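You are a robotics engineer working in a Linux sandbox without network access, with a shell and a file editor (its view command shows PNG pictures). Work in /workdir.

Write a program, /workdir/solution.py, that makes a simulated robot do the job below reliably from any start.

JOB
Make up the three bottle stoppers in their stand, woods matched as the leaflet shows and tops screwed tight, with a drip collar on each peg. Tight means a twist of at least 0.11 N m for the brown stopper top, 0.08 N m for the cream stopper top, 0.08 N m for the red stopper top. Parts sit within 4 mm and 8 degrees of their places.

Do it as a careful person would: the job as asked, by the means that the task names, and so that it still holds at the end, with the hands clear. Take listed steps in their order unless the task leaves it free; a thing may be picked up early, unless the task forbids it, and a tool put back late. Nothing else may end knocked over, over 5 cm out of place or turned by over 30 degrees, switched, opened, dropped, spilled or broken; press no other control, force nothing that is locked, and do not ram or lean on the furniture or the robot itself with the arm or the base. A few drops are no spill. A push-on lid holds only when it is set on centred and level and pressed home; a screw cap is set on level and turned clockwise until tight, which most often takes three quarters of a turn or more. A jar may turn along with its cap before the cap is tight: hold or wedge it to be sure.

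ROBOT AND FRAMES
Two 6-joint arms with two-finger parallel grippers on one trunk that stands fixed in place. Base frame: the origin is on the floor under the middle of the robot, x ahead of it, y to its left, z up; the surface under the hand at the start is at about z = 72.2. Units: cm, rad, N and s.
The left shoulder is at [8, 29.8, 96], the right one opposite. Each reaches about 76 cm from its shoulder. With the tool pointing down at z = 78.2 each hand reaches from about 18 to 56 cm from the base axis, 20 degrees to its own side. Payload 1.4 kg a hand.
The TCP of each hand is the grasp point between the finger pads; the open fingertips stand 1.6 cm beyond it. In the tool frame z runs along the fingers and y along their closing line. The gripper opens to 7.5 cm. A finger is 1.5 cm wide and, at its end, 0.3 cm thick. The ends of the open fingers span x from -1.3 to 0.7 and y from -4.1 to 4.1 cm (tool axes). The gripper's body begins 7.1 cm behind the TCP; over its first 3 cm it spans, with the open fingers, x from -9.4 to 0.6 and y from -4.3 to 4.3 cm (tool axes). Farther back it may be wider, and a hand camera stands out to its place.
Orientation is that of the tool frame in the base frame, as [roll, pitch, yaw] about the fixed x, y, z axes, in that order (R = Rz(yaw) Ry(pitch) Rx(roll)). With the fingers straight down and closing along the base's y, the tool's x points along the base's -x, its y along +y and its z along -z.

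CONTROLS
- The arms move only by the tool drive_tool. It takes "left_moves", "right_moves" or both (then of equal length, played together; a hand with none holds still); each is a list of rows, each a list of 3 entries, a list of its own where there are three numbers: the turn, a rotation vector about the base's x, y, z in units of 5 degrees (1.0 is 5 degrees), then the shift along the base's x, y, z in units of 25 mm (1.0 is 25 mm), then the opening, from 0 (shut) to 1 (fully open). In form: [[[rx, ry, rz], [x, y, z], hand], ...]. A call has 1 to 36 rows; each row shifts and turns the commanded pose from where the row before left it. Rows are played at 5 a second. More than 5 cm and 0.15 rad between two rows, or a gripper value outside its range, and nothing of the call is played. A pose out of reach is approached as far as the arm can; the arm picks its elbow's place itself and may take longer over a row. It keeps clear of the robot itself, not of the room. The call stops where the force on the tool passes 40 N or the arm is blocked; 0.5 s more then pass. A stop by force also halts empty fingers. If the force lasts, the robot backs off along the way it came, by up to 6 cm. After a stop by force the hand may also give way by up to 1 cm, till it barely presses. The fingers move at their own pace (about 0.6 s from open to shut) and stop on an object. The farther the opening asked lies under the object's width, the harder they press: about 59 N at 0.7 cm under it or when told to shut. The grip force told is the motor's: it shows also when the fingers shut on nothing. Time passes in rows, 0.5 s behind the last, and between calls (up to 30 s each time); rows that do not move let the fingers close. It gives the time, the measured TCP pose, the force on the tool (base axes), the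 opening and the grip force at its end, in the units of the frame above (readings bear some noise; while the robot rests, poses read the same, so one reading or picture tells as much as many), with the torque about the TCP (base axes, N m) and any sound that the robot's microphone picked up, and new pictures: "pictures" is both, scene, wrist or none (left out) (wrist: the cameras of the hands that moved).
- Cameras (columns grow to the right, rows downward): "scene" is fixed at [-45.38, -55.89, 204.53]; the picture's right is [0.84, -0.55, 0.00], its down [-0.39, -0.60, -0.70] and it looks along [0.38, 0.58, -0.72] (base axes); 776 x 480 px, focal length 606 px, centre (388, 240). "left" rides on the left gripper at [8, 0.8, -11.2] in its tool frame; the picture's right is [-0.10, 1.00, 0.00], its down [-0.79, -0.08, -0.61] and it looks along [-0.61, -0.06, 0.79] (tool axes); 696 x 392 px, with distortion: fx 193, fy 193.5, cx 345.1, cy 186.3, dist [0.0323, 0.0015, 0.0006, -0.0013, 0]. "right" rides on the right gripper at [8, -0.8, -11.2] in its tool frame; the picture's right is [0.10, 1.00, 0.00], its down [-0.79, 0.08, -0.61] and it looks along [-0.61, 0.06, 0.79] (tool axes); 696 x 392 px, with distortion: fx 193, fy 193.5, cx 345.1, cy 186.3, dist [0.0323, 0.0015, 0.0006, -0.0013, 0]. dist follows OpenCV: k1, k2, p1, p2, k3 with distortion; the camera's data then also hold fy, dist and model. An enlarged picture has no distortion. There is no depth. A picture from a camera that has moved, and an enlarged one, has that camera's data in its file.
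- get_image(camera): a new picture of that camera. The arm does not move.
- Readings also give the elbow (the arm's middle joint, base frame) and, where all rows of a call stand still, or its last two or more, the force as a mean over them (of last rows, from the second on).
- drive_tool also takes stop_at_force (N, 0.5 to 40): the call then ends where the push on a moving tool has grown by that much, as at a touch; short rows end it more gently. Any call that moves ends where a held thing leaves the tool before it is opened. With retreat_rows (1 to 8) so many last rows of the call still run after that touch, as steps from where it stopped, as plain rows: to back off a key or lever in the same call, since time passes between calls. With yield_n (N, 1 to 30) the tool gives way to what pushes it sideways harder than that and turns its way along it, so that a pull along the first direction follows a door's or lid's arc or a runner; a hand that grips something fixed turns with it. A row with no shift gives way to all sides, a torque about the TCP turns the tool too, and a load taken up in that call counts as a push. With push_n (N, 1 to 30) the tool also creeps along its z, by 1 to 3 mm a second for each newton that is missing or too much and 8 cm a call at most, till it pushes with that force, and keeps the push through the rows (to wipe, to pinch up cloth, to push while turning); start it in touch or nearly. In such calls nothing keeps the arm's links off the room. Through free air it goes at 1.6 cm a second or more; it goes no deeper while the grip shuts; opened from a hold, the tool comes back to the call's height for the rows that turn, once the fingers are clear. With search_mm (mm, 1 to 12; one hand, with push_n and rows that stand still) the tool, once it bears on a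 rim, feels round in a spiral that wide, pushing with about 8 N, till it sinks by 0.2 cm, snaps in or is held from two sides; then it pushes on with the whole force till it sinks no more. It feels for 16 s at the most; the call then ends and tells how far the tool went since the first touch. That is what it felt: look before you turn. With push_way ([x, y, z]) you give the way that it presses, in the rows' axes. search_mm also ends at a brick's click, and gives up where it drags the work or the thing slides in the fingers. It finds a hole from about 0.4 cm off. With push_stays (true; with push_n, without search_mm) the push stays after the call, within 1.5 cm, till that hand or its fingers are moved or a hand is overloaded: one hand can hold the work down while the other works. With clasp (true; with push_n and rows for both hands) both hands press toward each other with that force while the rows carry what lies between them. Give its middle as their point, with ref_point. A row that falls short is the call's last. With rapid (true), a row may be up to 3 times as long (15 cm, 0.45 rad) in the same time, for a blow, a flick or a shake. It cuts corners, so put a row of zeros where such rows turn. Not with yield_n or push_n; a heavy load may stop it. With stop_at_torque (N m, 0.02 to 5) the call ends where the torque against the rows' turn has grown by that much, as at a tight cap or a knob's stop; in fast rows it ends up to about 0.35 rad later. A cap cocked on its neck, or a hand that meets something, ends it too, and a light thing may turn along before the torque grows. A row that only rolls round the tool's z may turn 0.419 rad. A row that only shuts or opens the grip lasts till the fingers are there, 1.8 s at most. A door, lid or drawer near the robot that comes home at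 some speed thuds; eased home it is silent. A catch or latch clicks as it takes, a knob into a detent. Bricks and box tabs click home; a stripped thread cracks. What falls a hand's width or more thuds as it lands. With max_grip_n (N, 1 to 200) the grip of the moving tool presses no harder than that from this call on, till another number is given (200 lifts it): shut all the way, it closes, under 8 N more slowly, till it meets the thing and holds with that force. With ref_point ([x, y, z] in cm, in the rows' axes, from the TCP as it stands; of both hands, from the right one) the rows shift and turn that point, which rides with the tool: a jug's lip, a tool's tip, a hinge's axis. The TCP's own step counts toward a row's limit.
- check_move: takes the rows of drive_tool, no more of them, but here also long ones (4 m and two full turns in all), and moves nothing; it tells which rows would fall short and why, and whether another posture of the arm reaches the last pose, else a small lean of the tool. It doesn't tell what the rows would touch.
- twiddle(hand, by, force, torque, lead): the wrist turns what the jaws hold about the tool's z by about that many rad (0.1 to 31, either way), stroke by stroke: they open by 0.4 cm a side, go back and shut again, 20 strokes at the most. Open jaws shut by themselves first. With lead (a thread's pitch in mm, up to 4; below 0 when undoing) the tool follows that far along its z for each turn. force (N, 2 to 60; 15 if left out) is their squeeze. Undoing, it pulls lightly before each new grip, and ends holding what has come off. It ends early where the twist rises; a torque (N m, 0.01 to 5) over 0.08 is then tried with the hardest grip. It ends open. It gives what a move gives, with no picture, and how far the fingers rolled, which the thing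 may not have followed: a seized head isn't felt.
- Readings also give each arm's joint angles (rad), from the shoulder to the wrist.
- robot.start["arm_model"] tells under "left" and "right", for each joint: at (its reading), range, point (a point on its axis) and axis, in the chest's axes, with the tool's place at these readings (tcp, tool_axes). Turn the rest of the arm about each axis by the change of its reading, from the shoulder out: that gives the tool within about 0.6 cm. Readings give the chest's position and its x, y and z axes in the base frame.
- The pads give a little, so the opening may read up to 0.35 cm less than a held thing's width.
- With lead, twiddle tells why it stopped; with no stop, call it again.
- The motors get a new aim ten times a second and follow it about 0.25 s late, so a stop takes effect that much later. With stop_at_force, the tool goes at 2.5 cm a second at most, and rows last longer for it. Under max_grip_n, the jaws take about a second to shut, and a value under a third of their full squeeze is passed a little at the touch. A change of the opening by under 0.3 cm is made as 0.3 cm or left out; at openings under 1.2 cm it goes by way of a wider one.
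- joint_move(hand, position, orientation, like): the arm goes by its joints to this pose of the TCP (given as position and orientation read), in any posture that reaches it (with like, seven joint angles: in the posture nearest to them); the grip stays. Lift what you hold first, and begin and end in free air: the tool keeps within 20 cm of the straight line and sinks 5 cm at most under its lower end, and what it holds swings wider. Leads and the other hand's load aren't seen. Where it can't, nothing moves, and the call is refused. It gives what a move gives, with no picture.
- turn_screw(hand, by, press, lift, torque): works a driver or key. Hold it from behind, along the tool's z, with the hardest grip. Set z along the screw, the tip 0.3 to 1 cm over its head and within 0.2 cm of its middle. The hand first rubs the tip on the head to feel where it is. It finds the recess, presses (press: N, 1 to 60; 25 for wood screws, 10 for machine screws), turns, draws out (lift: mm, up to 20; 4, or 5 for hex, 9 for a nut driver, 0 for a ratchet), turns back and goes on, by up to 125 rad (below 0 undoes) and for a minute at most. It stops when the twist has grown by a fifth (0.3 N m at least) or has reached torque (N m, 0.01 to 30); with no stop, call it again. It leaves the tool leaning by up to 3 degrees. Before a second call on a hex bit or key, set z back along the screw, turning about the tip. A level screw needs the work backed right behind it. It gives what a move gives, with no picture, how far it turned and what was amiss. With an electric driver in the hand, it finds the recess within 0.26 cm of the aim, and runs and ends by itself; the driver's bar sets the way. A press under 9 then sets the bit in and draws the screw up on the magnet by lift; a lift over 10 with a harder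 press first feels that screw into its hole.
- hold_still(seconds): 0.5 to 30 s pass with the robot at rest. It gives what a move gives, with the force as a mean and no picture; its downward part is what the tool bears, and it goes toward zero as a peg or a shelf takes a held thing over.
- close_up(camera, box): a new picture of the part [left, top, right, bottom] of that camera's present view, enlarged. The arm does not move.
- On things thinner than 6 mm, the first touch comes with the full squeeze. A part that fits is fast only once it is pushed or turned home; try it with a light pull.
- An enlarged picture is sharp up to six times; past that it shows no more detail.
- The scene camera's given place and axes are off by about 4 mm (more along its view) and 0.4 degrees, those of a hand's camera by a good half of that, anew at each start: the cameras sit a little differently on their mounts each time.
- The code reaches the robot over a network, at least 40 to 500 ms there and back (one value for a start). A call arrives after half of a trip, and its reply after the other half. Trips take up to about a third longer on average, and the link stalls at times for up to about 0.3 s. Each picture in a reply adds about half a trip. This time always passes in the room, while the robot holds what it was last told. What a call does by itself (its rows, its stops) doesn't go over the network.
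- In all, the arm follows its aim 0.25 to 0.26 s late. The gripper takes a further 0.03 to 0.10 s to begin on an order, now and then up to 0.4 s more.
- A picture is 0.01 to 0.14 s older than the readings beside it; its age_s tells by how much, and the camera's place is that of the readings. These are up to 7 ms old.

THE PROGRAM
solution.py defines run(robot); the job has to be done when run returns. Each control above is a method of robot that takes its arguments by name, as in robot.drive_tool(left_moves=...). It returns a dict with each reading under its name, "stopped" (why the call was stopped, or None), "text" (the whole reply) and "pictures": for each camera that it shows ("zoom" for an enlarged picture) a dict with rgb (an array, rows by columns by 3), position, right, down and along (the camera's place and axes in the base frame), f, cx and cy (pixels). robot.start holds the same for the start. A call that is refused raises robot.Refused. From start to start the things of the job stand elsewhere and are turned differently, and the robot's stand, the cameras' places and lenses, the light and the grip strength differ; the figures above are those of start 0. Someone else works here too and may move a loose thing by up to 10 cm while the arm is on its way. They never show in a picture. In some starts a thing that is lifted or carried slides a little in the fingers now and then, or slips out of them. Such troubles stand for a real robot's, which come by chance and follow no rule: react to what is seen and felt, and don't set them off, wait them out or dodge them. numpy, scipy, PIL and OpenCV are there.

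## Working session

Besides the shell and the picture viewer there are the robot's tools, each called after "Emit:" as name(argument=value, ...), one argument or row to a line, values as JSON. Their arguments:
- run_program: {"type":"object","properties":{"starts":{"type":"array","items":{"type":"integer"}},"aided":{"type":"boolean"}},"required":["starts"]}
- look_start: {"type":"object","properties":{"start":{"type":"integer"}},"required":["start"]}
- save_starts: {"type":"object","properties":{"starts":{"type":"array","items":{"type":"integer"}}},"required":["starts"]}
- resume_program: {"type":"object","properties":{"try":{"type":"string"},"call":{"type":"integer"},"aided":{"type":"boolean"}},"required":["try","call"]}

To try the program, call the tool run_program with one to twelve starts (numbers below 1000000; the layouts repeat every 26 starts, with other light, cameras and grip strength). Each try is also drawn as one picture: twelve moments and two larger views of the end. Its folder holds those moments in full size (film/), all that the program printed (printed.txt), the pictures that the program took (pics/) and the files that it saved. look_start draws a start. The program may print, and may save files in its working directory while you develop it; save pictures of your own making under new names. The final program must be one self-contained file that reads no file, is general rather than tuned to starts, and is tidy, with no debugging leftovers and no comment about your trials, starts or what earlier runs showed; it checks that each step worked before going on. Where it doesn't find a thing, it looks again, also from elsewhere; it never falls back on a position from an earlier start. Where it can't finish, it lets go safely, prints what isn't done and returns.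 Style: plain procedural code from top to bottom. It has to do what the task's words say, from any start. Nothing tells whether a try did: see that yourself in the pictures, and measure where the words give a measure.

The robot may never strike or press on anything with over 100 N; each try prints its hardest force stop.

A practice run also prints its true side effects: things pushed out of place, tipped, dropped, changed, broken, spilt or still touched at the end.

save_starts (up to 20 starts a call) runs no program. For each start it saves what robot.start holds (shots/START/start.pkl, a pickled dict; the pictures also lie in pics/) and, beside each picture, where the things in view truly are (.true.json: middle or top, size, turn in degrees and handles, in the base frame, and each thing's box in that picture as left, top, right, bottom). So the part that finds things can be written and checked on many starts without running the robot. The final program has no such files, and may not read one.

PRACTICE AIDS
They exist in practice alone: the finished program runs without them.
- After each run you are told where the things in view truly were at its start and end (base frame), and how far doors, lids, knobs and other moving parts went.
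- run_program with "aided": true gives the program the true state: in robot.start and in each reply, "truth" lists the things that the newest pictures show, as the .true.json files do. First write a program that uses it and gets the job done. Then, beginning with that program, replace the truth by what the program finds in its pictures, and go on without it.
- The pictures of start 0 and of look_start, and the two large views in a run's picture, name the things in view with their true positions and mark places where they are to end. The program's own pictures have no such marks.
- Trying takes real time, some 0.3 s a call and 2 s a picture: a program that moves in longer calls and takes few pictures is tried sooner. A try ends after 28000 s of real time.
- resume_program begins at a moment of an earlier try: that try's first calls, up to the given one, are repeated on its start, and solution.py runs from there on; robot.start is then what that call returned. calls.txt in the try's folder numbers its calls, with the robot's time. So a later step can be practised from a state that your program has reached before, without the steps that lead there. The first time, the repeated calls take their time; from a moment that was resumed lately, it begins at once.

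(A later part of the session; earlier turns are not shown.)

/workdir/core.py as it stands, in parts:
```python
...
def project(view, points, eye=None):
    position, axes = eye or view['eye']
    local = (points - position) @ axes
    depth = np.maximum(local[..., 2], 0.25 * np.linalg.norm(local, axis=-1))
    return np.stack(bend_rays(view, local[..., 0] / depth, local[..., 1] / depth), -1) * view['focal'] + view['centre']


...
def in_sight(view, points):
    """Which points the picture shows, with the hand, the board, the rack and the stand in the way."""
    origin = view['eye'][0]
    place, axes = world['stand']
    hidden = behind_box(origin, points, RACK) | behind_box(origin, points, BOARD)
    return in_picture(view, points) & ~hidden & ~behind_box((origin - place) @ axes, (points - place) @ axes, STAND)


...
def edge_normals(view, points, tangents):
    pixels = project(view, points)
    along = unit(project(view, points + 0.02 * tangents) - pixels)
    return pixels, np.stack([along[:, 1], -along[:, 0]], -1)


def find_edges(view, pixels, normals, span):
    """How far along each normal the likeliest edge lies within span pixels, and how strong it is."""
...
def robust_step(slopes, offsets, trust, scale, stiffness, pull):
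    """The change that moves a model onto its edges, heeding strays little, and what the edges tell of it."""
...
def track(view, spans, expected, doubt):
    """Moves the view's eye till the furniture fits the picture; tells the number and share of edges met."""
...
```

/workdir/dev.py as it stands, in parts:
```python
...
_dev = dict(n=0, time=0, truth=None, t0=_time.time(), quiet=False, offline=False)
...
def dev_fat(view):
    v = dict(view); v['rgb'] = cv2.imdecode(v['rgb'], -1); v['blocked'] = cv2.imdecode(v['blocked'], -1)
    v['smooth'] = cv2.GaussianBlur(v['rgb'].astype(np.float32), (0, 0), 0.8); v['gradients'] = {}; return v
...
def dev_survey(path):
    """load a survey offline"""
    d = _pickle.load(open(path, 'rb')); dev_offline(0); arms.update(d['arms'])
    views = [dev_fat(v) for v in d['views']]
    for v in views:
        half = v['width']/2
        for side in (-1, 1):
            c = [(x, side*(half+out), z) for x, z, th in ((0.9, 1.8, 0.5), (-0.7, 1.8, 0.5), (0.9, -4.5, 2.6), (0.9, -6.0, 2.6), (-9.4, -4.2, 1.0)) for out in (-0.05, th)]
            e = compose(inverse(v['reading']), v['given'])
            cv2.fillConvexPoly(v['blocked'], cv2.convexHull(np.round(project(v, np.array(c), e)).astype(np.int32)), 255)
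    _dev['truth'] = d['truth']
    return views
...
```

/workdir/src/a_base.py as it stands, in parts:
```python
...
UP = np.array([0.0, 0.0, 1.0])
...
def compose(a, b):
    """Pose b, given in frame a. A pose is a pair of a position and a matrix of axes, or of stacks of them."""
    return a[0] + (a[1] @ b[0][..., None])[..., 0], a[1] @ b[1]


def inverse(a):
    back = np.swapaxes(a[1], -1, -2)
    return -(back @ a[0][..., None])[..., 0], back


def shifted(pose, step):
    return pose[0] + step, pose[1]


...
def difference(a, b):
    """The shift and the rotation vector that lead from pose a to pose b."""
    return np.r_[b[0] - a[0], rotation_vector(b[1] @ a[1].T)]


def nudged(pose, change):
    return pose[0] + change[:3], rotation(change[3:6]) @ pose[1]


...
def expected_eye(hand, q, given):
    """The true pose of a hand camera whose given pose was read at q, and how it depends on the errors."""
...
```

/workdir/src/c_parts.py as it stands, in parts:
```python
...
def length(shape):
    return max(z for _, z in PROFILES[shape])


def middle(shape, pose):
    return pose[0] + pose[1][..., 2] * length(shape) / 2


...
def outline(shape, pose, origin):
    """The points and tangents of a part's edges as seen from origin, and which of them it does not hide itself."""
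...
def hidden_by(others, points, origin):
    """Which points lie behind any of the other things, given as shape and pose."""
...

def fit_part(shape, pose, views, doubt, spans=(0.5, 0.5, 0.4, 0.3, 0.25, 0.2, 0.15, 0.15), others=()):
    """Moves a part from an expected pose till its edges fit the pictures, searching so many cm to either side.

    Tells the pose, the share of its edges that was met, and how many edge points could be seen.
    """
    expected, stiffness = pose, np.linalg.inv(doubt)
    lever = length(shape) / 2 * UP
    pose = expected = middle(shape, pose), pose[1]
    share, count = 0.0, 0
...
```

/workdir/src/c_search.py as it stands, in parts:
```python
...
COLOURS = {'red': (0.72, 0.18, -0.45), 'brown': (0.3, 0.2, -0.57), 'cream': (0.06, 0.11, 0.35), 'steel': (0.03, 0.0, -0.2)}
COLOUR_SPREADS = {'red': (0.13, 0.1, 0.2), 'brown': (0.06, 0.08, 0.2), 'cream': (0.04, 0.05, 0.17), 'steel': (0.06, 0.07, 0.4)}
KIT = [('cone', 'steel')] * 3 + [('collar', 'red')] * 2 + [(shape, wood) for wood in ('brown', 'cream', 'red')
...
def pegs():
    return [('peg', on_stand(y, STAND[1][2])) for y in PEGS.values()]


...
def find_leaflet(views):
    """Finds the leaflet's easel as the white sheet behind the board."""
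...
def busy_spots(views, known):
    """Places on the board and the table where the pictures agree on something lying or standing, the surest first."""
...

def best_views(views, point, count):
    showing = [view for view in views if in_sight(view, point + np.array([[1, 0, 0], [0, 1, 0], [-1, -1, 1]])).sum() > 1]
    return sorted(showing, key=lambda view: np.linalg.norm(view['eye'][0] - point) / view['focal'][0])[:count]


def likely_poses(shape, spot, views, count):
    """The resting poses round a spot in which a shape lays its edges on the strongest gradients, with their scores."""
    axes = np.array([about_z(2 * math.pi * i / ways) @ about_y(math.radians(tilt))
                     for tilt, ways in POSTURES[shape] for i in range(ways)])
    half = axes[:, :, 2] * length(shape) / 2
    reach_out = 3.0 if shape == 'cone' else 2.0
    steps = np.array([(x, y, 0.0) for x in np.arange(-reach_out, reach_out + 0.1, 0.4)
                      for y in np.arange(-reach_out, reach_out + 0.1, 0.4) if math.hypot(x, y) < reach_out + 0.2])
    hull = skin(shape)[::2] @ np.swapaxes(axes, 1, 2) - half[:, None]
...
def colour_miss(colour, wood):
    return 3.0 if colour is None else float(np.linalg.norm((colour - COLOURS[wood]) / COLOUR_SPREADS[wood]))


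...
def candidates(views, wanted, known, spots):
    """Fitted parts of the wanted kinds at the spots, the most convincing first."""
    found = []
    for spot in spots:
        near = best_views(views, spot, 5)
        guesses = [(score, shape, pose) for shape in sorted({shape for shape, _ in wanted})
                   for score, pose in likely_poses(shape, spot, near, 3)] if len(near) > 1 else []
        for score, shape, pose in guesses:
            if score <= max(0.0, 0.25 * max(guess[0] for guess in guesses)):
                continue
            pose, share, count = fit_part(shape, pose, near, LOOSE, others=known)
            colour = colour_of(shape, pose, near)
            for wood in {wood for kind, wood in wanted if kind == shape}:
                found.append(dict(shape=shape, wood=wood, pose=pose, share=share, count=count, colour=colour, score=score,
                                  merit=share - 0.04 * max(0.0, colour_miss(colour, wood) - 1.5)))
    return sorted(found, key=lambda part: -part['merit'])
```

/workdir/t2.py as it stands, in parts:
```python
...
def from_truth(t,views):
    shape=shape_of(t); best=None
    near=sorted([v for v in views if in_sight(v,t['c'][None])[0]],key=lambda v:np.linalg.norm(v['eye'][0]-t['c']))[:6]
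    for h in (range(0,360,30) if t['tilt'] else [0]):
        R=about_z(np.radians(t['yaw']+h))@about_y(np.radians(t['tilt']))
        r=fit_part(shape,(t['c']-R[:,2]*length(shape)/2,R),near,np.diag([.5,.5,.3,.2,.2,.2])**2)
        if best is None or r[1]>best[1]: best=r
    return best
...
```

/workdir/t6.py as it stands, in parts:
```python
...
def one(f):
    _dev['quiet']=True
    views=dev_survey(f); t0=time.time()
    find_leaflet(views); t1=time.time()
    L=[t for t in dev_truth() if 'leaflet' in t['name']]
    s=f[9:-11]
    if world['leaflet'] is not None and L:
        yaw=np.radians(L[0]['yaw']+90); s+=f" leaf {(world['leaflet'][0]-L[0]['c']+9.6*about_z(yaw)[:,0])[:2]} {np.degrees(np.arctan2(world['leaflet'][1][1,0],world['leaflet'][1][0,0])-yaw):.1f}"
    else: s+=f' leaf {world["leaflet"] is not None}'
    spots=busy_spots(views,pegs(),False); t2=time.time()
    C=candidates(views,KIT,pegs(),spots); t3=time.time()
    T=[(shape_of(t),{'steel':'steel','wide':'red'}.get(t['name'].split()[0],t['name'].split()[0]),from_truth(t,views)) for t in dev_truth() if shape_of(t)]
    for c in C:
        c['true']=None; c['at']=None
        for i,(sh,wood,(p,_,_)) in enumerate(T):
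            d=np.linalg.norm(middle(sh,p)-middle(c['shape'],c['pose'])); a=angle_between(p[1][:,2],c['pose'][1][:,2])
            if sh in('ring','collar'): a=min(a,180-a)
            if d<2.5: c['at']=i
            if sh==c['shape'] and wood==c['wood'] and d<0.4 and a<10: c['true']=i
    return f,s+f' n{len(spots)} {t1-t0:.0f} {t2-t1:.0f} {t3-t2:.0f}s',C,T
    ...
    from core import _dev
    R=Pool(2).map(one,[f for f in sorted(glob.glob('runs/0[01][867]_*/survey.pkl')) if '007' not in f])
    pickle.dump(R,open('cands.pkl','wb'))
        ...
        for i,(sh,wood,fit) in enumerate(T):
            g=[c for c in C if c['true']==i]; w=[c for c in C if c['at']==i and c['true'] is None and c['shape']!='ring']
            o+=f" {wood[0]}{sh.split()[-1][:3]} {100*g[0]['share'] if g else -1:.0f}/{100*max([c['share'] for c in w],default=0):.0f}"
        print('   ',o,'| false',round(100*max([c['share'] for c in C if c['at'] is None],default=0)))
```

Emit:
run_program(
  starts=[3,13,17,18,19,20,23,24],
  aided=true,
)

```text
start 3: the program ran to its end; ended at 90 s after 79 calls; force stops 0; side effects: none; picture: runs/020_start3/film.png
truly, at the start (base frame, cm): steel stopper cone middle [62.4, 18.7, 73.4], turned 82.0 degrees; cream spacer ring middle [30.7, 24.7, 74.2], turned 98.0 degrees; steel stopper cone middle [53.5, 22.1, 77.3], turned -158.0 degrees; red spacer ring middle [54.6, 28.5, 74.2], turned -124.0 degrees; steel stopper cone middle [50.8, 36.6, 77.3], turned 9.0 degrees; brown spacer ring middle [29.0, 33.2, 74.2], turned 90.0 degrees; wide drip collar middle [42.9, -28.9, 74.4], turned 0.0 degrees; wide drip collar middle [54.9, -31.9, 74.4], turned -17.0 degrees; brown stopper top middle [34.5, -21.9, 75.1], turned 136.0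 degrees; cream stopper top middle [34.7, 0.0, 75.1], turned -10.0 degrees; red stopper top middle [56.8, -2.8, 75.2], turned 93.0 degrees; stopper parts board middle [42.5, -1.0, 74.8], turned -90.0 degrees; walnut stopper stand middle [48.5, -1.0, 76.7], turned -90.0 degrees
truly, at the end (base frame, cm): steel stopper cone middle [62.4, 18.7, 73.4], turned 82.0 degrees; steel stopper cone middle [53.5, 22.1, 77.3], turned -158.0 degrees; red spacer ring middle [54.6, 28.5, 74.2], turned -124.0 degrees; steel stopper cone middle [50.8, 36.6, 77.3], turned 9.0 degrees; wide drip collar middle [42.9, -28.9, 74.4], turned 0.0 degrees; wide drip collar middle [54.9, -31.9, 74.4], turned -17.0 degrees; brown stopper top middle [34.5, -21.9, 75.1], turned 136.0 degrees; cream stopper top middle [34.7, 0.0, 75.1], turned -10.0 degrees; red stopper top middle [56.8, -2.8, 75.2], turned 93.0 degrees; walnut stopper stand middle [48.5, -1.0, 76.7], turned -90.0 degrees; stopper parts board middle [42.5, -1.0, 74.8], turned -90.0 degrees; stopper set leaflet middle [74.1, -13.9, 85.5], turned -85.0 degrees

start 13: the program ran to its end; ended at 94 s after 80 calls; force stops 0; side effects: none; picture: runs/020_start13/film.png
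truly, at the start (base frame, cm): steel stopper cone middle [41.6, 23.4, 77.3], turned -37.0 degrees; cream spacer ring middle [46.5, 39.2, 74.2], turned -34.0 degrees; steel stopper cone middle [63.3, 39.4, 77.3], turned 112.0 degrees; red spacer ring middle [45.3, 31.9, 74.2], turned -161.0 degrees; steel stopper cone middle [62.4, 30.9, 77.3], turned 127.0 degrees; brown spacer ring middle [36.3, 28.6, 74.2], turned 106.0 degrees; wide drip collar middle [41.9, -1.7, 74.4], turned -120.0 degrees; wide drip collar middle [57.0, -30.9, 74.4], turned -156.0 degrees; brown stopper top middle [37.5, -31.9, 75.1], turned -164.0 degrees; cream stopper top middle [37.8, -23.3, 75.1], turned 76.0 degrees; red stopper top middle [42.0, -15.1, 75.2], turned -74.0 degrees
truly, at the end (base frame, cm): steel stopper cone middle [41.6, 23.4, 77.3], turned -37.0 degrees; cream spacer ring middle [46.5, 39.2, 74.2], turned -34.0 degrees; steel stopper cone middle [63.3, 39.4, 77.3], turned 112.0 degrees; red spacer ring middle [45.3, 31.9, 74.2], turned -161.0 degrees; steel stopper cone middle [62.4, 30.9, 77.3], turned 127.0 degrees; brown spacer ring middle [36.3, 28.6, 74.2], turned 106.0 degrees; wide drip collar middle [41.9, -1.7, 74.4], turned -120.0 degrees; wide drip collar middle [57.0, -30.9, 74.4], turned -156.0 degrees; brown stopper top middle [37.5, -31.9, 75.1], turned -164.0 degrees; cream stopper top middle [37.8, -23.3, 75.1], turned 76.0 degrees; red stopper top middle [42.0, -15.1, 75.2], turned -74.0 degrees; stopper parts board middle [47.5, 4.0, 74.8], turned -90.0 degrees; walnut stopper stand middle [53.5, 4.0, 76.7], turned -90.0 degrees; stopper set leaflet middle [83.3, 10.1, 85.5], turned -78.0 degrees

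start 17: the program ran to its end; ended at 89 s after 84 calls; force stops 0; side effects: none; picture: runs/020_start17/film.png
truly, at the start (base frame, cm): steel stopper cone middle [55.1, 31.3, 77.3], turned -92.0 degrees; cream spacer ring middle [64.3, 23.0, 73.8], turned -60.0 degrees; steel stopper cone middle [35.6, 42.7, 77.3], turned -170.0 degrees; red spacer ring middle [42.8, 30.0, 74.2], turned 81.0 degrees; steel stopper cone middle [67.5, 32.2, 73.4], turned -86.0 degrees; brown spacer ring middle [54.5, 40.8, 74.2], turned -49.0 degrees; wide drip collar middle [30.6, -15.2, 74.1], turned 18.0 degrees; wide drip collar middle [55.1, -33.6, 74.4], turned 70.0 degrees; brown stopper top middle [33.8, -4.1, 75.1], turned -89.0 degrees; cream stopper top middle [54.3, -19.7, 75.1], turned -145.0 degrees; red stopper top middle [39.9, -35.7, 75.2], turned 41.0 degrees
truly, at the end (base frame, cm): steel stopper cone middle [55.1, 31.3, 77.3], turned -92.0 degrees; cream spacer ring middle [64.3, 23.0, 73.8], turned -60.0 degrees; steel stopper cone middle [35.6, 42.7, 77.3], turned -170.0 degrees; red spacer ring middle [42.8, 30.0, 74.2], turned 81.0 degrees; steel stopper cone middle [67.5, 32.2, 73.4], turned -86.0 degrees; brown spacer ring middle [54.5, 40.8, 74.2], turned -49.0 degrees; wide drip collar middle [30.6, -15.2, 74.1], turned 18.0 degrees; wide drip collar middle [55.1, -33.6, 74.4], turned 70.0 degrees; brown stopper top middle [33.8, -4.1, 75.1], turned -89.0 degrees; cream stopper top middle [54.3, -19.7, 75.1], turned -145.0 degrees; red stopper top middle [39.9, -35.7, 75.2], turned 41.0 degrees; stopper parts board middle [47.5, 4.0, 74.8], turned -90.0 degrees; walnut stopper stand middle [53.5, 4.0, 76.7], turned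 -90.0 degrees; stopper set leaflet middle [83.3, 10.4, 85.5], turned -74.0 degrees

start 18: the program ran to its end; ended at 85 s after 86 calls; force stops 0; side effects: none; picture: runs/020_start18/film.png
truly, at the start (base frame, cm): steel stopper cone middle [58.0, 30.3, 77.3], turned 140.0 degrees; cream spacer ring middle [29.6, 38.7, 74.2], turned 16.0 degrees; steel stopper cone middle [49.7, 21.0, 75.5], turned -129.0 degrees; red spacer ring middle [47.2, 38.1, 74.2], turned -166.0 degrees; steel stopper cone middle [57.6, 38.7, 74.6], turned 27.0 degrees; brown spacer ring middle [49.4, 32.6, 74.2], turned -9.0 degrees; wide drip collar middle [56.8, -4.5, 74.4], turned -5.0 degrees; wide drip collar middle [37.5, -32.8, 74.4], turned 21.0 degrees; brown stopper top middle [53.1, -16.6, 75.1], turned -117.0 degrees; cream stopper top middle [30.0, 4.1, 75.1], turned -119.0 degrees; red stopper top middle [36.3, -0.5, 75.2], turned -30.0 degrees; stopper parts board middle [42.5, 4.0, 74.8], turned -90.0 degrees; walnut stopper stand middle [48.5, 3.9, 76.7], turned -90.0 degrees
truly, at the end (base frame, cm): steel stopper cone middle [58.0, 30.3, 77.3], turned 140.0 degrees; cream spacer ring middle [29.6, 38.7, 74.2], turned 16.0 degrees; steel stopper cone middle [49.7, 21.0, 75.5], turned -129.0 degrees; red spacer ring middle [47.2, 38.1, 74.2], turned -166.0 degrees; steel stopper cone middle [57.6, 38.7, 74.6], turned 27.0 degrees; brown spacer ring middle [49.4, 32.6, 74.2], turned -9.0 degrees; wide drip collar middle [56.8, -4.5, 74.4], turned -5.0 degrees; wide drip collar middle [37.5, -32.8, 74.4], turned 21.0 degrees; brown stopper top middle [53.1, -16.6, 75.1], turned -117.0 degrees; cream stopper top middle [30.0,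 4.1, 75.1], turned -119.0 degrees; red stopper top middle [36.3, -0.5, 75.2], turned -30.0 degrees; stopper parts board middle [42.5, 4.0, 74.8], turned -90.0 degrees; walnut stopper stand middle [48.5, 3.9, 76.7], turned -90.0 degrees

start 19: the program ran to its end; ended at 79 s after 73 calls; force stops 0; side effects: none; picture: runs/020_start19/film.png
truly, at the start (base frame, cm): steel stopper cone middle [34.0, 37.0, 77.3], turned 159.0 degrees; cream spacer ring middle [47.4, 35.8, 74.2], turned 1.0 degrees; steel stopper cone middle [35.9, 21.6, 77.3], turned 59.0 degrees; red spacer ring middle [54.7, 36.2, 74.2], turned 89.0 degrees; steel stopper cone middle [56.7, 25.6, 77.3], turned -59.0 degrees; brown spacer ring middle [65.3, 22.9, 73.7], turned -81.0 degrees; wide drip collar middle [40.3, -40.2, 74.4], turned -46.0 degrees; wide drip collar middle [64.4, -23.2, 74.1], turned 155.0 degrees; brown stopper top middle [53.2, -26.5, 75.1], turned 99.0 degrees; cream stopper top middle [60.9, -16.4, 75.1], turned 100.0 degrees; red stopper top middle [44.2, -29.3, 75.2], turned -57.0 degrees
truly, at the end (base frame, cm): steel stopper cone middle [34.0, 37.0, 77.3], turned 159.0 degrees; cream spacer ring middle [47.4, 35.8, 74.2], turned 1.0 degrees; steel stopper cone middle [35.9, 21.6, 77.3], turned 59.0 degrees; red spacer ring middle [54.7, 36.2, 74.2], turned 89.0 degrees; steel stopper cone middle [56.7, 25.6, 77.3], turned -59.0 degrees; brown spacer ring middle [65.3, 22.9, 73.7], turned -81.0 degrees; wide drip collar middle [40.3, -40.2, 74.4], turned -46.0 degrees; wide drip collar middle [64.4, -23.2, 74.1], turned 155.0 degrees; brown stopper top middle [53.2, -26.5, 75.1], turned 99.0 degrees; cream stopper top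 middle [60.9, -16.4, 75.1], turned 100.0 degrees; red stopper top middle [44.2, -29.3, 75.2], turned -57.0 degrees; stopper parts board middle [47.5, -1.0, 74.8], turned -90.0 degrees; walnut stopper stand middle [53.5, -1.0, 76.7], turned -90.0 degrees

start 20: the program ran to its end; ended at 116 s after 72 calls; force stops 0; side effects: none; picture: runs/020_start20/film.png
truly, at the start (base frame, cm): steel stopper cone middle [32.7, 46.1, 77.3], turned 58.0 degrees; cream spacer ring middle [43.1, 37.3, 74.2], turned -35.0 degrees; steel stopper cone middle [28.0, 38.8, 77.3], turned -166.0 degrees; red spacer ring middle [49.3, 36.6, 74.2], turned 146.0 degrees; steel stopper cone middle [43.5, 47.9, 77.3], turned -147.0 degrees; brown spacer ring middle [57.8, 35.5, 74.2], turned -111.0 degrees; wide drip collar middle [49.3, -21.0, 74.4], turned -97.0 degrees; wide drip collar middle [37.3, -14.5, 74.4], turned 28.0 degrees; brown stopper top middle [53.3, -11.9, 75.1], turned 25.0 degrees; cream stopper top middle [63.6, 2.3, 73.8], turned 157.0 degrees; red stopper top middle [57.8, -4.6, 75.2], turned 16.0 degrees; stopper parts board middle [42.5, 9.0, 74.8], turned -90.0 degrees; walnut stopper stand middle [48.5, 9.0, 76.7], turned -90.0 degrees
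truly, at the end (base frame, cm): steel stopper cone middle [32.7, 46.1, 77.3], turned 58.0 degrees; cream spacer ring middle [43.1, 37.3, 74.2], turned -35.0 degrees; steel stopper cone middle [28.0, 38.8, 77.3], turned -166.0 degrees; red spacer ring middle [49.3, 36.6, 74.2], turned 146.0 degrees; steel stopper cone middle [43.5, 47.9, 77.3], turned -147.0 degrees; brown spacer ring middle [57.8, 35.5, 74.2], turned -111.0 degrees; wide drip collar middle [49.3, -21.0, 74.4], turned -97.0 degrees; wide drip collar middle [37.3, -14.5, 74.4], turned 28.0 degrees; brown stopper top middle [53.3, -11.9, 75.1], turned 25.0 degrees; cream stopper top middle [63.6, 2.3, 73.8], turned 157.0 degrees; red stopper top middle [57.8, -4.6, 75.2], turned 16.0 degrees; stopper parts board middle [42.5, 9.0, 74.8], turned -90.0 degrees; walnut stopper stand middle [48.5, 9.0, 76.7], turned -90.0 degrees

start 23: the program ran to its end; ended at 92 s after 86 calls; force stops 0; side effects: none; picture: runs/020_start23/film.png
truly, at the start (base frame, cm): steel stopper cone middle [62.6, 27.8, 77.3], turned 176.0 degrees; cream spacer ring middle [42.7, 42.6, 74.2], turned -67.0 degrees; steel stopper cone middle [32.7, 31.6, 77.3], turned 102.0 degrees; red spacer ring middle [47.6, 32.5, 74.2], turned 75.0 degrees; steel stopper cone middle [55.1, 32.0, 77.3], turned 26.0 degrees; brown spacer ring middle [39.2, 31.7, 74.2], turned -45.0 degrees; wide drip collar middle [32.0, 5.3, 74.4], turned 90.0 degrees; wide drip collar middle [63.2, -25.2, 74.4], turned -160.0 degrees; brown stopper top middle [41.6, 4.8, 75.1], turned 118.0 degrees; cream stopper top middle [51.6, -35.0, 75.1], turned -133.0 degrees; red stopper top middle [43.1, -37.9, 74.2], turned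 -178.0 degrees
truly, at the end (base frame, cm): steel stopper cone middle [62.6, 27.8, 77.3], turned 176.0 degrees; cream spacer ring middle [42.7, 42.6, 74.2], turned -67.0 degrees; steel stopper cone middle [32.7, 31.6, 77.3], turned 102.0 degrees; red spacer ring middle [47.6, 32.5, 74.2], turned 75.0 degrees; steel stopper cone middle [55.1, 32.0, 77.3], turned 26.0 degrees; brown spacer ring middle [39.2, 31.7, 74.2], turned -45.0 degrees; wide drip collar middle [32.0, 5.3, 74.4], turned 90.0 degrees; wide drip collar middle [63.2, -25.2, 74.4], turned -160.0 degrees; brown stopper top middle [41.6, 4.8, 75.1], turned 118.0 degrees; cream stopper top middle [51.6, -35.0, 75.1], turned -133.0 degrees; red stopper top middle [43.1, -37.9, 74.2], turned -178.0 degrees; stopper parts board middle [47.5, 4.0, 74.8], turned -90.0 degrees; walnut stopper stand middle [53.5, 4.0, 76.7], turned -90.0 degrees

start 24: the program ran to its end; ended at 98 s after 78 calls; force stops 0; side effects: none; picture: runs/020_start24/film.png
truly, at the start (base frame, cm): steel stopper cone middle [43.5, 37.9, 77.3], turned 75.0 degrees; cream spacer ring middle [50.8, 27.6, 74.2], turned 18.0 degrees; steel stopper cone middle [40.7, 25.5, 77.3], turned -47.0 degrees; red spacer ring middle [29.1, 34.6, 74.2], turned -93.0 degrees; steel stopper cone middle [61.6, 28.1, 73.4], turned 98.0 degrees; brown spacer ring middle [34.4, 34.8, 74.2], turned -149.0 degrees; wide drip collar middle [59.2, -24.7, 74.2], turned 107.0 degrees; wide drip collar middle [30.7, -31.7, 74.4], turned 105.0 degrees; brown stopper top middle [35.6, -49.5, 73.9], turned 106.0 degrees; cream stopper top middle [51.8, -34.5, 75.1], turned -147.0 degrees; red stopper top middle [38.9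, -32.2, 75.2], turned 87.0 degrees
truly, at the end (base frame, cm): steel stopper cone middle [43.5, 37.9, 77.3], turned 75.0 degrees; cream spacer ring middle [50.8, 27.6, 74.2], turned 18.0 degrees; steel stopper cone middle [40.7, 25.5, 77.3], turned -47.0 degrees; red spacer ring middle [29.1, 34.6, 74.2], turned -93.0 degrees; steel stopper cone middle [61.6, 28.1, 73.4], turned 98.0 degrees; brown spacer ring middle [34.4, 34.8, 74.2], turned -149.0 degrees; wide drip collar middle [59.2, -24.7, 74.2], turned 107.0 degrees; wide drip collar middle [30.7, -31.7, 74.4], turned 105.0 degrees; brown stopper top middle [35.6, -49.5, 73.9], turned 106.0 degrees; cream stopper top middle [51.8, -34.5, 75.1], turned -147.0 degrees; red stopper top middle [38.9, -32.2, 75.2], turned 87.0 degrees; stopper parts board middle [42.5, -1.0, 74.8], turned -90.0 degrees; walnut stopper stand middle [48.5, -1.0, 76.7], turned -90.0 degrees
```

```bash
cd /workdir; python - <<'E'
s=open('src/c_search.py').read()
a=s.index("def best_views"); b=s.index("def likely_poses")
s=s[:a]+'''def best_views(views, point, count):
    """The sharpest pictures of a place, each from another side."""
    around = point + np.array([[0, 0, 0], [2, 0, 0], [-2, 0, 0], [0, 2, 0], [0, -2, 0], [0, 0, 3]])
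    merits = [in_sight(view, around).mean() ** 3 * view['focal'][0] / np.linalg.norm(view['eye'][0] - point) for view in views]
    chosen = []
    for i in np.argsort(merits)[::-1]:
        if merits[i] > 1 and all(np.linalg.norm(views[i]['eye'][0] - other['eye'][0]) > 2 for other in chosen):
            chosen.append(views[i])
    return chosen[:count]


'''+s[b:]
s=s.replace("near = best_views(views, spot, 5)","near = best_views(views, spot, 4)")
open('src/c_search.py','w').write(s)
s=open('dev.py').read()
s=s.replace("views = [dev_fat(v) for v in d['views']]","views = [dev_fat(v) for v in d['views'] + d.get('more', [])]; _dev['spots'] = d.get('spots')")
open('dev.py','w').write(s)
s=open('t2.py').read()
s=s.replace("near=sorted([v for v in views if in_sight(v,t['c'][None])[0]],key=lambda v:np.linalg.norm(v['eye'][0]-t['c']))[:6]","near=best_views(views,t['c'],4)")
open('t2.py','w').write(s)
s=open('t6.py').read()
s=s.replace("spots=busy_spots(views,pegs(),False)","spots=_dev['spots']").replace("runs/0[01][867]_*","runs/0[12][90]_*").replace("find_leaflet(views);","find_leaflet(views[:16]);")
s=s.replace("""{100*g[0]['share'] if g else -1:.0f}/{100*max([c['share'] for c in w],default=0):.0f}""","""{100*g[0]['merit'] if g else -1:.0f}/{100*max([c['merit'] for c in w],default=0):.0f}""").replace(" and c['shape']!='ring'","").replace("max([c['share'] for c in C if c['at'] is None]","max([c['merit'] for c in C if c['at'] is None]")
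open('t6.py','w').write(s)
E
python build.py; export OMP_NUM_THREADS=1; time python t6.py;  python t7.py | sed 's/np.float64//g'
```

```text
start25 leaf [ 0.21 -0.18] 0.5 n13 3 0 16s
     scon 44/0 crin 38/27 scon 44/0 rrin 55/33 scon 37/0 brin 57/50 rcol 52/23 rcol 48/24 btop 51/26 ctop 59/38 rtop 45/24 | false 45
start13 leaf [0.18 0.11] 0.4 n13 1 0 14s
     scon 39/0 crin 52/30 scon 35/0 rrin 57/37 scon 35/0 brin 41/32 rcol 53/19 rcol 52/21 btop 48/26 ctop 46/29 rtop 44/23 | false 0
start17 leaf [0.13 0.15] -0.2 n13 2 0 15s
     scon 33/0 crin 40/22 scon 39/0 rrin 42/33 scon -1/33 brin 40/33 rcol 59/16 rcol 64/20 btop 55/36 ctop 64/35 rtop 53/29 | false 14
start18 leaf [ 0.13 -0.02] 0.1 n13 2 0 14s
     scon 45/0 crin 45/25 scon 43/13 rrin 47/20 scon 39/0 brin 47/41 rcol 42/31 rcol 52/21 btop 54/33 ctop 48/36 rtop 56/30 | false 0
start19 leaf [ 0.2  -0.21] -0.2 n13 2 0 16s
     scon 31/0 crin 42/26 scon 38/0 rrin 50/27 scon -1/0 brin 45/38 rcol 40/19 rcol 48/35 btop 58/35 ctop 42/21 rtop 48/30 | false 0
start20 leaf [-0.06  0.14] -0.2 n13 2 0 15s
     scon 47/0 crin 55/35 scon 45/0 rrin 64/36 scon 47/0 brin -1/0 rcol 44/13 rcol 59/20 btop 56/52 ctop 43/39 rtop 52/26 | false -3
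start23 leaf [0.13 0.02] -0.3 n13 1 0 14s
     rtop 41/25 scon 43/0 crin 29/11 scon 38/0 rrin 38/9 scon 38/0 brin -1/0 rcol 51/20 rcol 44/29 btop 39/34 ctop 51/24 | false 0
start24 leaf [ 0.13 -0.16] 0.4 n13 1 0 14s
     scon 44/0 crin 59/39 scon 47/0 rrin 72/45 scon 44/28 brin 72/64 rcol 33/24 rcol 52/16 btop 48/28 ctop 44/31 rtop 51/28 | false 30
start3 leaf [ 0.13 -0.04] 0.1 n13 1 0 14s
     crin -1/0 brin 43/35 scon 46/27 scon 45/0 rrin 48/20 scon 36/0 rcol 50/27 rcol 47/29 btop 60/35 ctop 54/27 rtop 55/33 | false 20
start17 cone [19.84 28.1   0.27] true share 0.40 5 [(18, (0.33), 10, (0.5)), (19, (0.29), 150, (1.0))] | [(30, 151), (17, 3), (-16, 69)]
start19 cone [ 9.15 26.59  4.14] true share 0.47 5 [] | [(24, 0), (-5, 77), (-10, 91)]
start20 ring [15.43 26.57  0.69] true share 0.71 5 [] | [(64, 1), (29, 64), (29, 64)]
start23 ring [-8.31 27.74  0.98] true share 0.40 5 [] | [(45, 1), (6, 89), (3, 91)]
start3 ring [-11.66  25.7    0.86] true share 0.62 5 [] | [(75, 4), (23, 65), (20, 62)]
('brown', 'brown top') [ 0.34  0.26 -0.76] [0.01 0.02 0.1 ] [ 0.32  0.23 -0.9 ] [ 0.36  0.32 -0.57]
('brown', 'ring') [ 0.28  0.16 -0.48] [0.04 0.05 0.09] [ 0.21  0.08 -0.66] [ 0.34  0.26 -0.37]
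('cream', 'cream top') [0.06 0.12 0.31] [0.01 0.01 0.13] [0.04 0.1  0.04] [0.08 0.14 0.51]
('cream', 'ring') [0.05 0.1  0.35] [0.02 0.01 0.16] [ 0.01  0.08 -0.03] [0.07 0.11 0.48]
('red', 'collar') [ 0.74  0.21 -0.5 ] [0.08 0.08 0.15] [ 0.62  0.09 -0.77] [ 0.87  0.34 -0.24]
('red', 'red top') [ 0.69  0.16 -0.52] [0.09 0.09 0.14] [ 0.57  0.07 -0.88] [ 0.84  0.36 -0.35]
('red', 'ring') [ 0.76  0.2  -0.42] [0.07 0.05 0.09] [ 0.63  0.1  -0.57] [ 0.83  0.28 -0.24]
('steel', 'cone') [ 0.03  0.   -0.24] [0.03 0.05 0.28] [-0.02 -0.06 -0.65] [0.11 0.18 0.4 ]
real	1m36.579s
user	2m43.313s
sys	0m3.156s
```

```bash
cd /workdir; python - <<'E'
s=open('src/c_parts.py').read()
a=s.index("def fit_part")
s=s[:a]+'''def fit_edges(edges_of, pose, views, doubt, spans):
    """Moves a thing from its expected pose till its edges fit the pictures, searching so many cm to either side.

    Each of several pictures may be a little off. Tells the pose, the share of edges met and their number.
    """
    expected, slips = pose, np.zeros((len(views), 3))
    stiffness = np.eye(6 + slips.size) / (0.07 if len(views) > 1 else 1e-3) ** 2
    stiffness[:6, :6] = np.linalg.inv(doubt)
    share, count = 0.0, 0
    for span in spans:
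        slopes, rows = [], []
        for i, view in enumerate(views):
            points, tangents = edges_of(shifted(pose, slips[i]), view)
            if len(points) < 8:
                continue
            pixels, normals = edge_normals(view, points, tangents)
            across = ((project(view, points + 1e-3 * np.eye(3)[:, None]) - pixels) * normals).sum(2).T / 1e-3
            scale = np.linalg.norm(across, axis=1)
            offsets, strength = find_edges(view, pixels, normals, max(span * np.median(scale), 1.5))
            noise = np.hypot(0.4, 0.012 * scale)
            slopes.append(np.c_[across, np.cross(points - pose[0], across), np.kron(np.eye(len(views))[i], across)]
                          / noise[:, None])
            rows.append(np.c_[offsets / noise, np.clip(strength / 6 - 0.3, 0, 1), np.maximum(span * scale, 1.5) / noise])
        if not rows:
            break
        offsets, trust, width = np.vstack(rows).T
        change, _, rest = robust_step(np.vstack(slopes), offsets, 0.3 * trust, 0.3 * width, stiffness,
                                      np.r_[difference(pose, expected), -slips.ravel()])
        pose, slips = nudged(pose, change), slips + change[6:].reshape(-1, 3)
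        share, count = (trust * np.exp(-(rest / 2) ** 2)).mean(), len(rest)
    return pose, share, count


def fit_part(shape, pose, views, doubt, spans=(0.5, 0.5, 0.4, 0.3, 0.25, 0.2, 0.15, 0.15), others=()):
    """Fits a part to the pictures; the doubt is about its middle, and the others may hide some of it."""
    to_foot = -length(shape) / 2 * UP, np.eye(3)
    others = [other for other in others if np.linalg.norm(other[1][0] - pose[0]) < 12]

    def edges_of(centre, view):
        points, tangents, shown = outline(shape, compose(centre, to_foot), view['eye'][0])
        shown &= in_sight(view, points) & ~hidden_by(others, points, view['eye'][0])
        return points[shown], tangents[shown]

    centre, share, count = fit_edges(edges_of, (middle(shape, pose), pose[1]), views, doubt, spans)
    return compose(centre, to_foot), share, count
'''
open('src/c_parts.py','w').write(s)
s=open('src/c_search.py').read()
s=s.replace("merit=share - 0.04 * max(0.0, colour_miss(colour, wood) - 1.5)","merit=share - 0.07 * max(0.0, colour_miss(colour, wood) - 2)")
s=s.replace("'cream': (0.04, 0.05, 0.17)","'cream': (0.04, 0.05, 0.22)")
open('src/c_search.py','w').write(s)
s=open('t6.py').read()
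s=s.replace("    find_leaflet","""    wide=None
    for v in views:
        if v['focal'][0]<260:
            track(v,(3,2,2),v['eye'],np.diag([.12]*3+[.005]*3)**2); wide=v; old=expected_eye(v['hand'],v['q'],v['given'])[0]
        else: v['eye']=compose(wide['eye'],compose(inverse(old),v['eye']))
    find_leaflet""").replace("spots=_dev['spots']","spots=busy_spots([v for v in views if v['focal'][0]<260],pegs())[:16]")
s=s.replace("""round(100*max([c['merit'] for c in C if c['at'] is None],default=0)))""","""[(c['shape'],c['wood'],round(100*c['merit']),c['count'],middle(c['shape'],c['pose']).round().tolist()) for c in C if c['at'] is None and c['merit']>.3][:2])""")
open('t6.py','w').write(s)
E
python build.py; export OMP_NUM_THREADS=1; time python t6.py
```

```text
start25 leaf [ 0.32 -0.34] 0.4 n16 2 5 14s
     scon 61/0 crin 50/28 scon 59/0 rrin 73/39 scon 53/0 brin 78/66 rcol 79/19 rcol 78/20 btop 73/38 ctop 75/41 rtop 70/34 | false []
start13 leaf [0.21 0.08] 0.2 n16 2 5 18s
     scon 49/0 crin 72/40 scon 54/0 rrin 76/45 scon 54/0 brin 76/64 rcol 78/23 rcol 81/31 btop 74/39 ctop 87/32 rtop 64/33 | false [('red top', 'red', 60, 70, [8.0, 12.0, 1.0]), ('brown top', 'brown', 58, 62, [8.0, 12.0, 2.0])]
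start17 leaf [0.2  0.11] -0.2 n16 2 4 14s
     scon 44/0 crin -1/28 scon 55/0 rrin 77/50 scon 51/29 brin 78/69 rcol 76/26 rcol 79/22 btop 73/45 ctop 89/38 rtop 71/37 | false []
start18 leaf [0.05 0.04] 0.0 n16 2 5 19s
     scon 60/0 crin 72/40 scon 49/19 rrin 77/34 scon 57/17 brin 76/67 rcol 77/39 rcol 75/22 btop 69/32 ctop 82/37 rtop 65/28 | false [('ring', 'brown', 76, 79, [-3.0, 21.0, 1.0]), ('red top', 'red', 75, 89, [-6.0, 22.0, 2.0])]
start19 leaf [ 0.16 -0.12] -0.7 n16 2 5 18s
     scon 50/0 crin 73/42 scon 61/0 rrin 79/31 scon 55/-1 brin 69/61 rcol 77/32 rcol 66/30 btop 69/43 ctop 64/25 rtop 66/36 | false []
start20 leaf [-0.04  0.17] -0.6 n16 2 5 19s
     scon 59/0 crin 77/46 scon 58/0 rrin 81/38 scon 56/0 brin 85/77 rcol 81/16 rcol 79/18 btop 72/64 ctop 78/42 rtop 67/37 | false []
start23 leaf [ 0.16 -0.04] -0.3 n16 2 7 17s
     rtop 55/32 scon 56/0 crin 77/49 scon 60/0 rrin 79/33 scon 57/0 brin 74/65 rcol 70/17 rcol 76/34 btop 67/33 ctop 75/39 | false []
start24 leaf [ 0.15 -0.14] 0.4 n16 1 5 15s
     scon 50/0 crin 77/45 scon 57/0 rrin 86/43 scon 46/35 brin 72/62 rcol 68/25 rcol 73/21 btop 70/53 ctop 84/37 rtop 66/35 | false [('ring', 'brown', 55, 109, [-1.0, 25.0, 1.0]), ('ring', 'red', 39, 109, [-1.0, 25.0, 1.0])]
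start3 leaf [0.07 0.22] -0.0 n16 2 5 13s
     crin 77/60 brin 82/71 scon 57/31 scon 56/0 rrin 76/30 scon 60/0 rcol 78/22 rcol 81/27 btop 77/46 ctop 85/36 rtop 65/37 | false []
real	2m9.268s
user	3m39.900s
sys	0m4.186s
```

```bash
cd /workdir; cat exp6.py; echo; sed -n 1,60p exp4.py; cut -c1-220 runs/015_start2/log.txt | grep -v "sight\|servo" | tail -32
```

```text
def run(robot):
    dev_resume(robot, '/workdir/runs/014_start2/stroke_274.pkl')
    hand = 'right'; hole = np.array([6, -5.8, 4.2]); arm = arms[hand]
    look(hand, hole, 'begin')
    for F in (3, 10, 20, 30):
        T0 = tool_pose(hand)
        drive(hand, [pressing(hand, T0, hole + 4*UP, -f*UP) for f in np.linspace(0, F, 5)], 0.3)
        for k in range(2):
            r = drive(hand, [pressing(hand, turned(T0, hole, about_z(-math.radians(b))), hole + 4*UP, -F*UP) for b in np.linspace(12*k, 12*k+12, 4)], 0.3, rests=3)
            f = force(hand, r); tz = f[5] + np.cross(tool_pose(hand)[0] - hole, f[:3])[2]/100
            look(hand, hole, f'F {F} {f} tz {tz:.2f}', see=False)
        drive(hand, [reach(hand, tool_pose(hand))[1]], 0.3)
    v = look(hand, hole, 'end')
    c = true_of('cone'); c = [t for t in c if abs(t['c'][1]+5.8) < 2][0]['c']
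    hold = compose(inverse(tool_pose(hand)), (c - 3.95*UP, np.eye(3)))
    move(hand, shifted(tool_pose(hand), 7*UP), 0.3)
    R = tool_axes(-75, 92); L = (np.array([36, -6, 100]) - _dev['board'], R)
    poses = [compose((L[0]-3.5*R[:, 2], R @ about_z(a)), inverse(hold)) for a in np.radians(np.arange(0, 360, 10))]
    P = max(poses, key=lambda p: joint_room(rough_joints(hand, p)))
    arm.update(held=dict(shape='cone'), hold=hold)
    travel(hand, P); settle(hand, P)
    look(hand, L[0], 'shown', tool_pose(hand)[0], see=False)
    cone = compose(tool_pose(hand), hold); dev_log('cone expected', cone[0] + 3.95*cone[1][:, 2])
    hand = 'left'; arm = arms[hand]; arm['opening'] = 5.0
    travel(hand, shifted(L, -8*R[:, 2])); look(hand, L[0], 'before', L[0], see=False)
    c = [t for t in true_of('cone') if t['c'][2] > 15][0]['c']
    G = (c + (5.0-3.95-1.6)*cone[1][:, 2], swing(R[:, 2], cone[1][:, 2]) @ R)
    move(hand, G); settle(hand, G); look(hand, L[0], 'at', L[0], see=False)
    dev_state('meet')
    r = grip(hand, 0, max_grip_n=60); look(hand, L[0], 'gripped', L[0], see=False)
    a0 = arm['aim']; q0 = arm['q']; r0 = arms['right']['reading']
    for a in range(4, 90, 4):
        r = drive(hand, [(a0[0], a0[1] @ about_z(math.radians(a)))], 0.3, rests=2)
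        z = arm['reading'][1][:, 2]
        dev_log(a, 'J7', np.degrees(arm['q'][5]-q0[5]), 'right turned', np.degrees(difference(r0, arms['right']['reading'])[3:] @ z), 'tq', force(hand, r)[3:] @ z*100, force('right', r)[3:] @ z*100, 'w', arm['width'], arms['right']['width'])
    look(hand, L[0], 'after', L[0], see=False)

def servo(hand, goal, within=0.06, tries=6):
    arm = arms[hand]
    for i in range(tries):
        miss = goal[0] - tool_pose(hand)[0]
        if np.linalg.norm(miss[:2]) < within and abs(miss[2]) < 0.2: break
        if abs(miss[2]) < 0.12: miss[2] = 0
        drive(hand, [shifted(arm['aim'], 0.8*miss)], 0.4, rests=0)
    dev_log('  servo', i, goal[0] - tool_pose(hand)[0])
def feel(hand, name, height, offset, hole, stud_top=8.3):
    arm = arms[hand]
    photograph(hand); c = true_of(name)[0]['c']; T = tool_pose(hand)
    cone = [t for t in true_of('cone') if np.linalg.norm((t['c']-hole)[:2]) < 2]; tip = cone[0]['c'].copy() if cone else hole.copy(); tip[2] = stud_top
    touch = shifted(T, tip + np.r_[offset, height/2] - c)
    move(hand, shifted(touch, 0.4*UP)); servo(hand, shifted(touch, 0.4*UP))
    lead = (arm['aim'][0] - arm['reading'][0]) * (1, 1, 0)
    out = []
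    drive(hand, [shifted(reach(hand, touch)[1], lead), shifted(pressing(hand, shifted(touch, -0.15*UP), tip, -1.2*UP), lead)], 0.1, rests=1)
    out.append(tool_pose(hand)[0] - touch[0])
    centre = arm['aim']
    for R in (0.25, 0.4, 0.55, 0.7, 0.85):
        if out[-1][2] < -0.3: break
        drive(hand, [shifted(centre, R*direction(a, 90)) for a in range(0, 361, 40)], 0.5, rests=0)
        out.append(tool_pose(hand)[0] - touch[0])
    photograph(hand)
    dev_log('feel', offset, ' '.join(str(o) for o in out), true_of(name)[0]['c'], true_of(name)[0]['tilt'], tip)
    return touch, out[-1][2] < -0.3
def run(robot):
    dev_resume(robot, '/workdir/runs/013_start2/topover_168.pkl')
    hand = 'right'; hole = np.array([6, -5.8, 4.2]); arm = arms[hand]
    for k in range(6):
        touch, ok = feel(hand, 'red stopper', 3.7, (0, 0), hole)
        if ok: break
        drive(hand, [reach(hand, tool_pose(hand))[1], reach(hand, shifted(touch, 0.8*UP))[1]], 0.3)
    drive(hand, [pressing(hand, tool_pose(hand), hole + 4*UP, -3*UP)], 0.2)
    for k in range(13):
        T0 = tool_pose(hand); head = math.degrees(math.atan2(T0[1][1, 2], T0[1][0, 2]))
        r = drive(hand, [pressing(hand, turned(T0, hole, about_z(-math.radians(b))), hole + 4*UP, -3*UP) for b in np.linspace(0, head+40, 20)], 1)
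        T1 = tool_pose(hand)
        look(hand, hole, f'stroke {k} {force(hand, r)} head {math.degrees(math.atan2(T1[1][1, 2], T1[1][0, 2])):.1f}', hole+4*UP if k % 3 == 0 else None)
        drive(hand, [reach(hand, T1)[1]], rests=0)
        grip(hand, 4.8)
        c = true_of('red stopper')[0]['c'] + 0.45*UP
        drive(hand, [reach(hand, gp(c, h, 25, 0.6))[1] for h in np.linspace(-40, 80, 20)], 1)
        settle(hand, gp(c, 80, 25, 0.6), 0.15, 2)
        grip(hand, 0)
        dev_state('stroke')
[305 461s] shown tcp [-6.08 -7.22 27.48] w 2.98 cream ring [-5.8 -7.4 26.7] y20 t88; steel cone [-6.3 -5.4 26.7] y-159 t88; red top [-5.  -9.9 26.9] y19 t88; walnut stand [ 5.9 -0.3  3.3] y-90 t0
[306 461s] cone expected [-6.39 -5.5  26.59]
[309 471s] before tcp [-8.29  2.9  26.44] w 4.99 cream ring [-5.8 -7.4 26.7] y20 t88; steel cone [-6.3 -5.4 26.7] y-159 t88; red top [-5.  -9.9 26.9] y19 t88; walnut stand [ 5.9 -0.3  3.3] y-90 t0
[312 474s]   settle [ 0.1   0.04 -0.03] -> [ 0.04  0.02  0.13  0.03 -0.21  0.14] lead [-0.19 -0.15 -0.14]
[313 474s]   settle [0.04 0.02 0.13] -> [ 0.07  0.05  0.1   0.03 -0.2   0.2 ] lead [-0.16 -0.13 -0.04]
[314 475s]   settle [0.07 0.05 0.1 ] -> [-0.08  0.04  0.15 -0.3   0.23 -0.39] lead [-0.1  -0.09  0.04]
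[315 476s]   settle [-0.08  0.04  0.15] -> [-0.04 -0.02  0.06  0.04 -0.02  0.02] lead [-0.16 -0.05  0.16]
[316 476s] at tcp [-6.41 -4.85 26.62] w 4.99 cream ring [-5.8 -7.4 26.7] y20 t88; steel cone [-6.3 -5.4 26.7] y-159 t88; red top [-5.1 -9.9 26.9] y19 t88; walnut stand [ 5.9 -0.3  3.3] y-90 t0
[319 482s] gripped tcp [-6.35 -4.82 26.61] w 4.1 cream ring [-5.8 -7.4 26.7] y20 t88; steel cone [-6.3 -5.4 26.7] y-159 t88; red top [-5.1 -9.9 26.9] y19 t88; walnut stand [ 5.9 -0.3  3.3] y-90 t0
[321 483s] 4 J7 -2.06 right turned 1.69 tq -27.25 15.53 w 4.1 2.94
[322 485s] 8 J7 -4.81 right turned 4.15 tq -53.81 40.07 w 4.1 2.94
[323 486s] 12 J7 -7.91 right turned 6.67 tq -82.05 59.85 w 4.1 2.94
[324 487s] 16 J7 -11.97 right turned 7.56 tq -66.0 73.74 w 4.0 2.94
[325 489s] 20 J7 -14.9 right turned 8.69 tq -98.32 83.22 w 3.94 2.94
[326 490s] 24 J7 -17.99 right turned 10.23 tq -112.94 97.29 w 3.9 2.94
[327 491s] 28 J7 -21.31 right turned 11.63 tq -124.79 109.74 w 3.9 2.94
[328 493s] 32 J7 -24.47 right turned 13.14 tq -146.02 126.82 w 3.9 2.94
[329 494s] 36 J7 -27.39 right turned 14.96 tq -163.58 141.11 w 3.9 2.94
[330 495s] 40 J7 -30.77 right turned 16.22 tq -179.07 152.45 w 3.9 2.94
[331 497s] 44 J7 -33.69 right turned 18.33 tq -200.02 175.95 w 3.9 2.94
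[332 498s] 48 J7 -36.9 right turned 19.54 tq -207.3 188.23 w 3.9 2.94
[333 500s] 52 J7 -40.91 right turned 20.46 tq -218.68 198.17 w 3.94 2.94
[334 501s] 56 J7 -46.07 right turned 20.65 tq -201.37 201.02 w 3.97 2.94
[335 502s] 60 J7 -50.76 right turned 19.26 tq -188.3 185.52 w 3.94 2.94
[336 504s] 64 J7 -52.31 right turned 20.68 tq -224.31 206.42 w 3.94 2.94
[337 505s] 68 J7 -54.72 right turned 23.01 tq -262.64 224.81 w 3.94 2.94
[338 506s] 72 J7 -58.21 right turned 24.64 tq -267.91 242.82 w 3.94 2.94
[339 508s] 76 J7 -75.97 right turned 1.43 tq -22.0 21.19 w 0.29 2.98
[340 509s] 80 J7 -79.98 right turned 0.84 tq -12.83 19.47 w 0.29 2.98
[341 510s] 84 J7 -84.4 right turned 0.65 tq -8.12 16.86 w 0.26 2.98
[342 512s] 88 J7 -88.18 right turned 0.59 tq -10.93 19.22 w 0.26 2.98
[343 512s] after tcp [-3.83 -3.07 27.07] w 0.26 cream ring [-6.5 -7.9 26.6] y5 t97; steel cone [-7.1 -6.  26.9] y-178 t97; red top [ -5.6 -10.4  26.4] y9 t97; walnut stand [ 5.9 -0.3  3.3] y-90 t0
```

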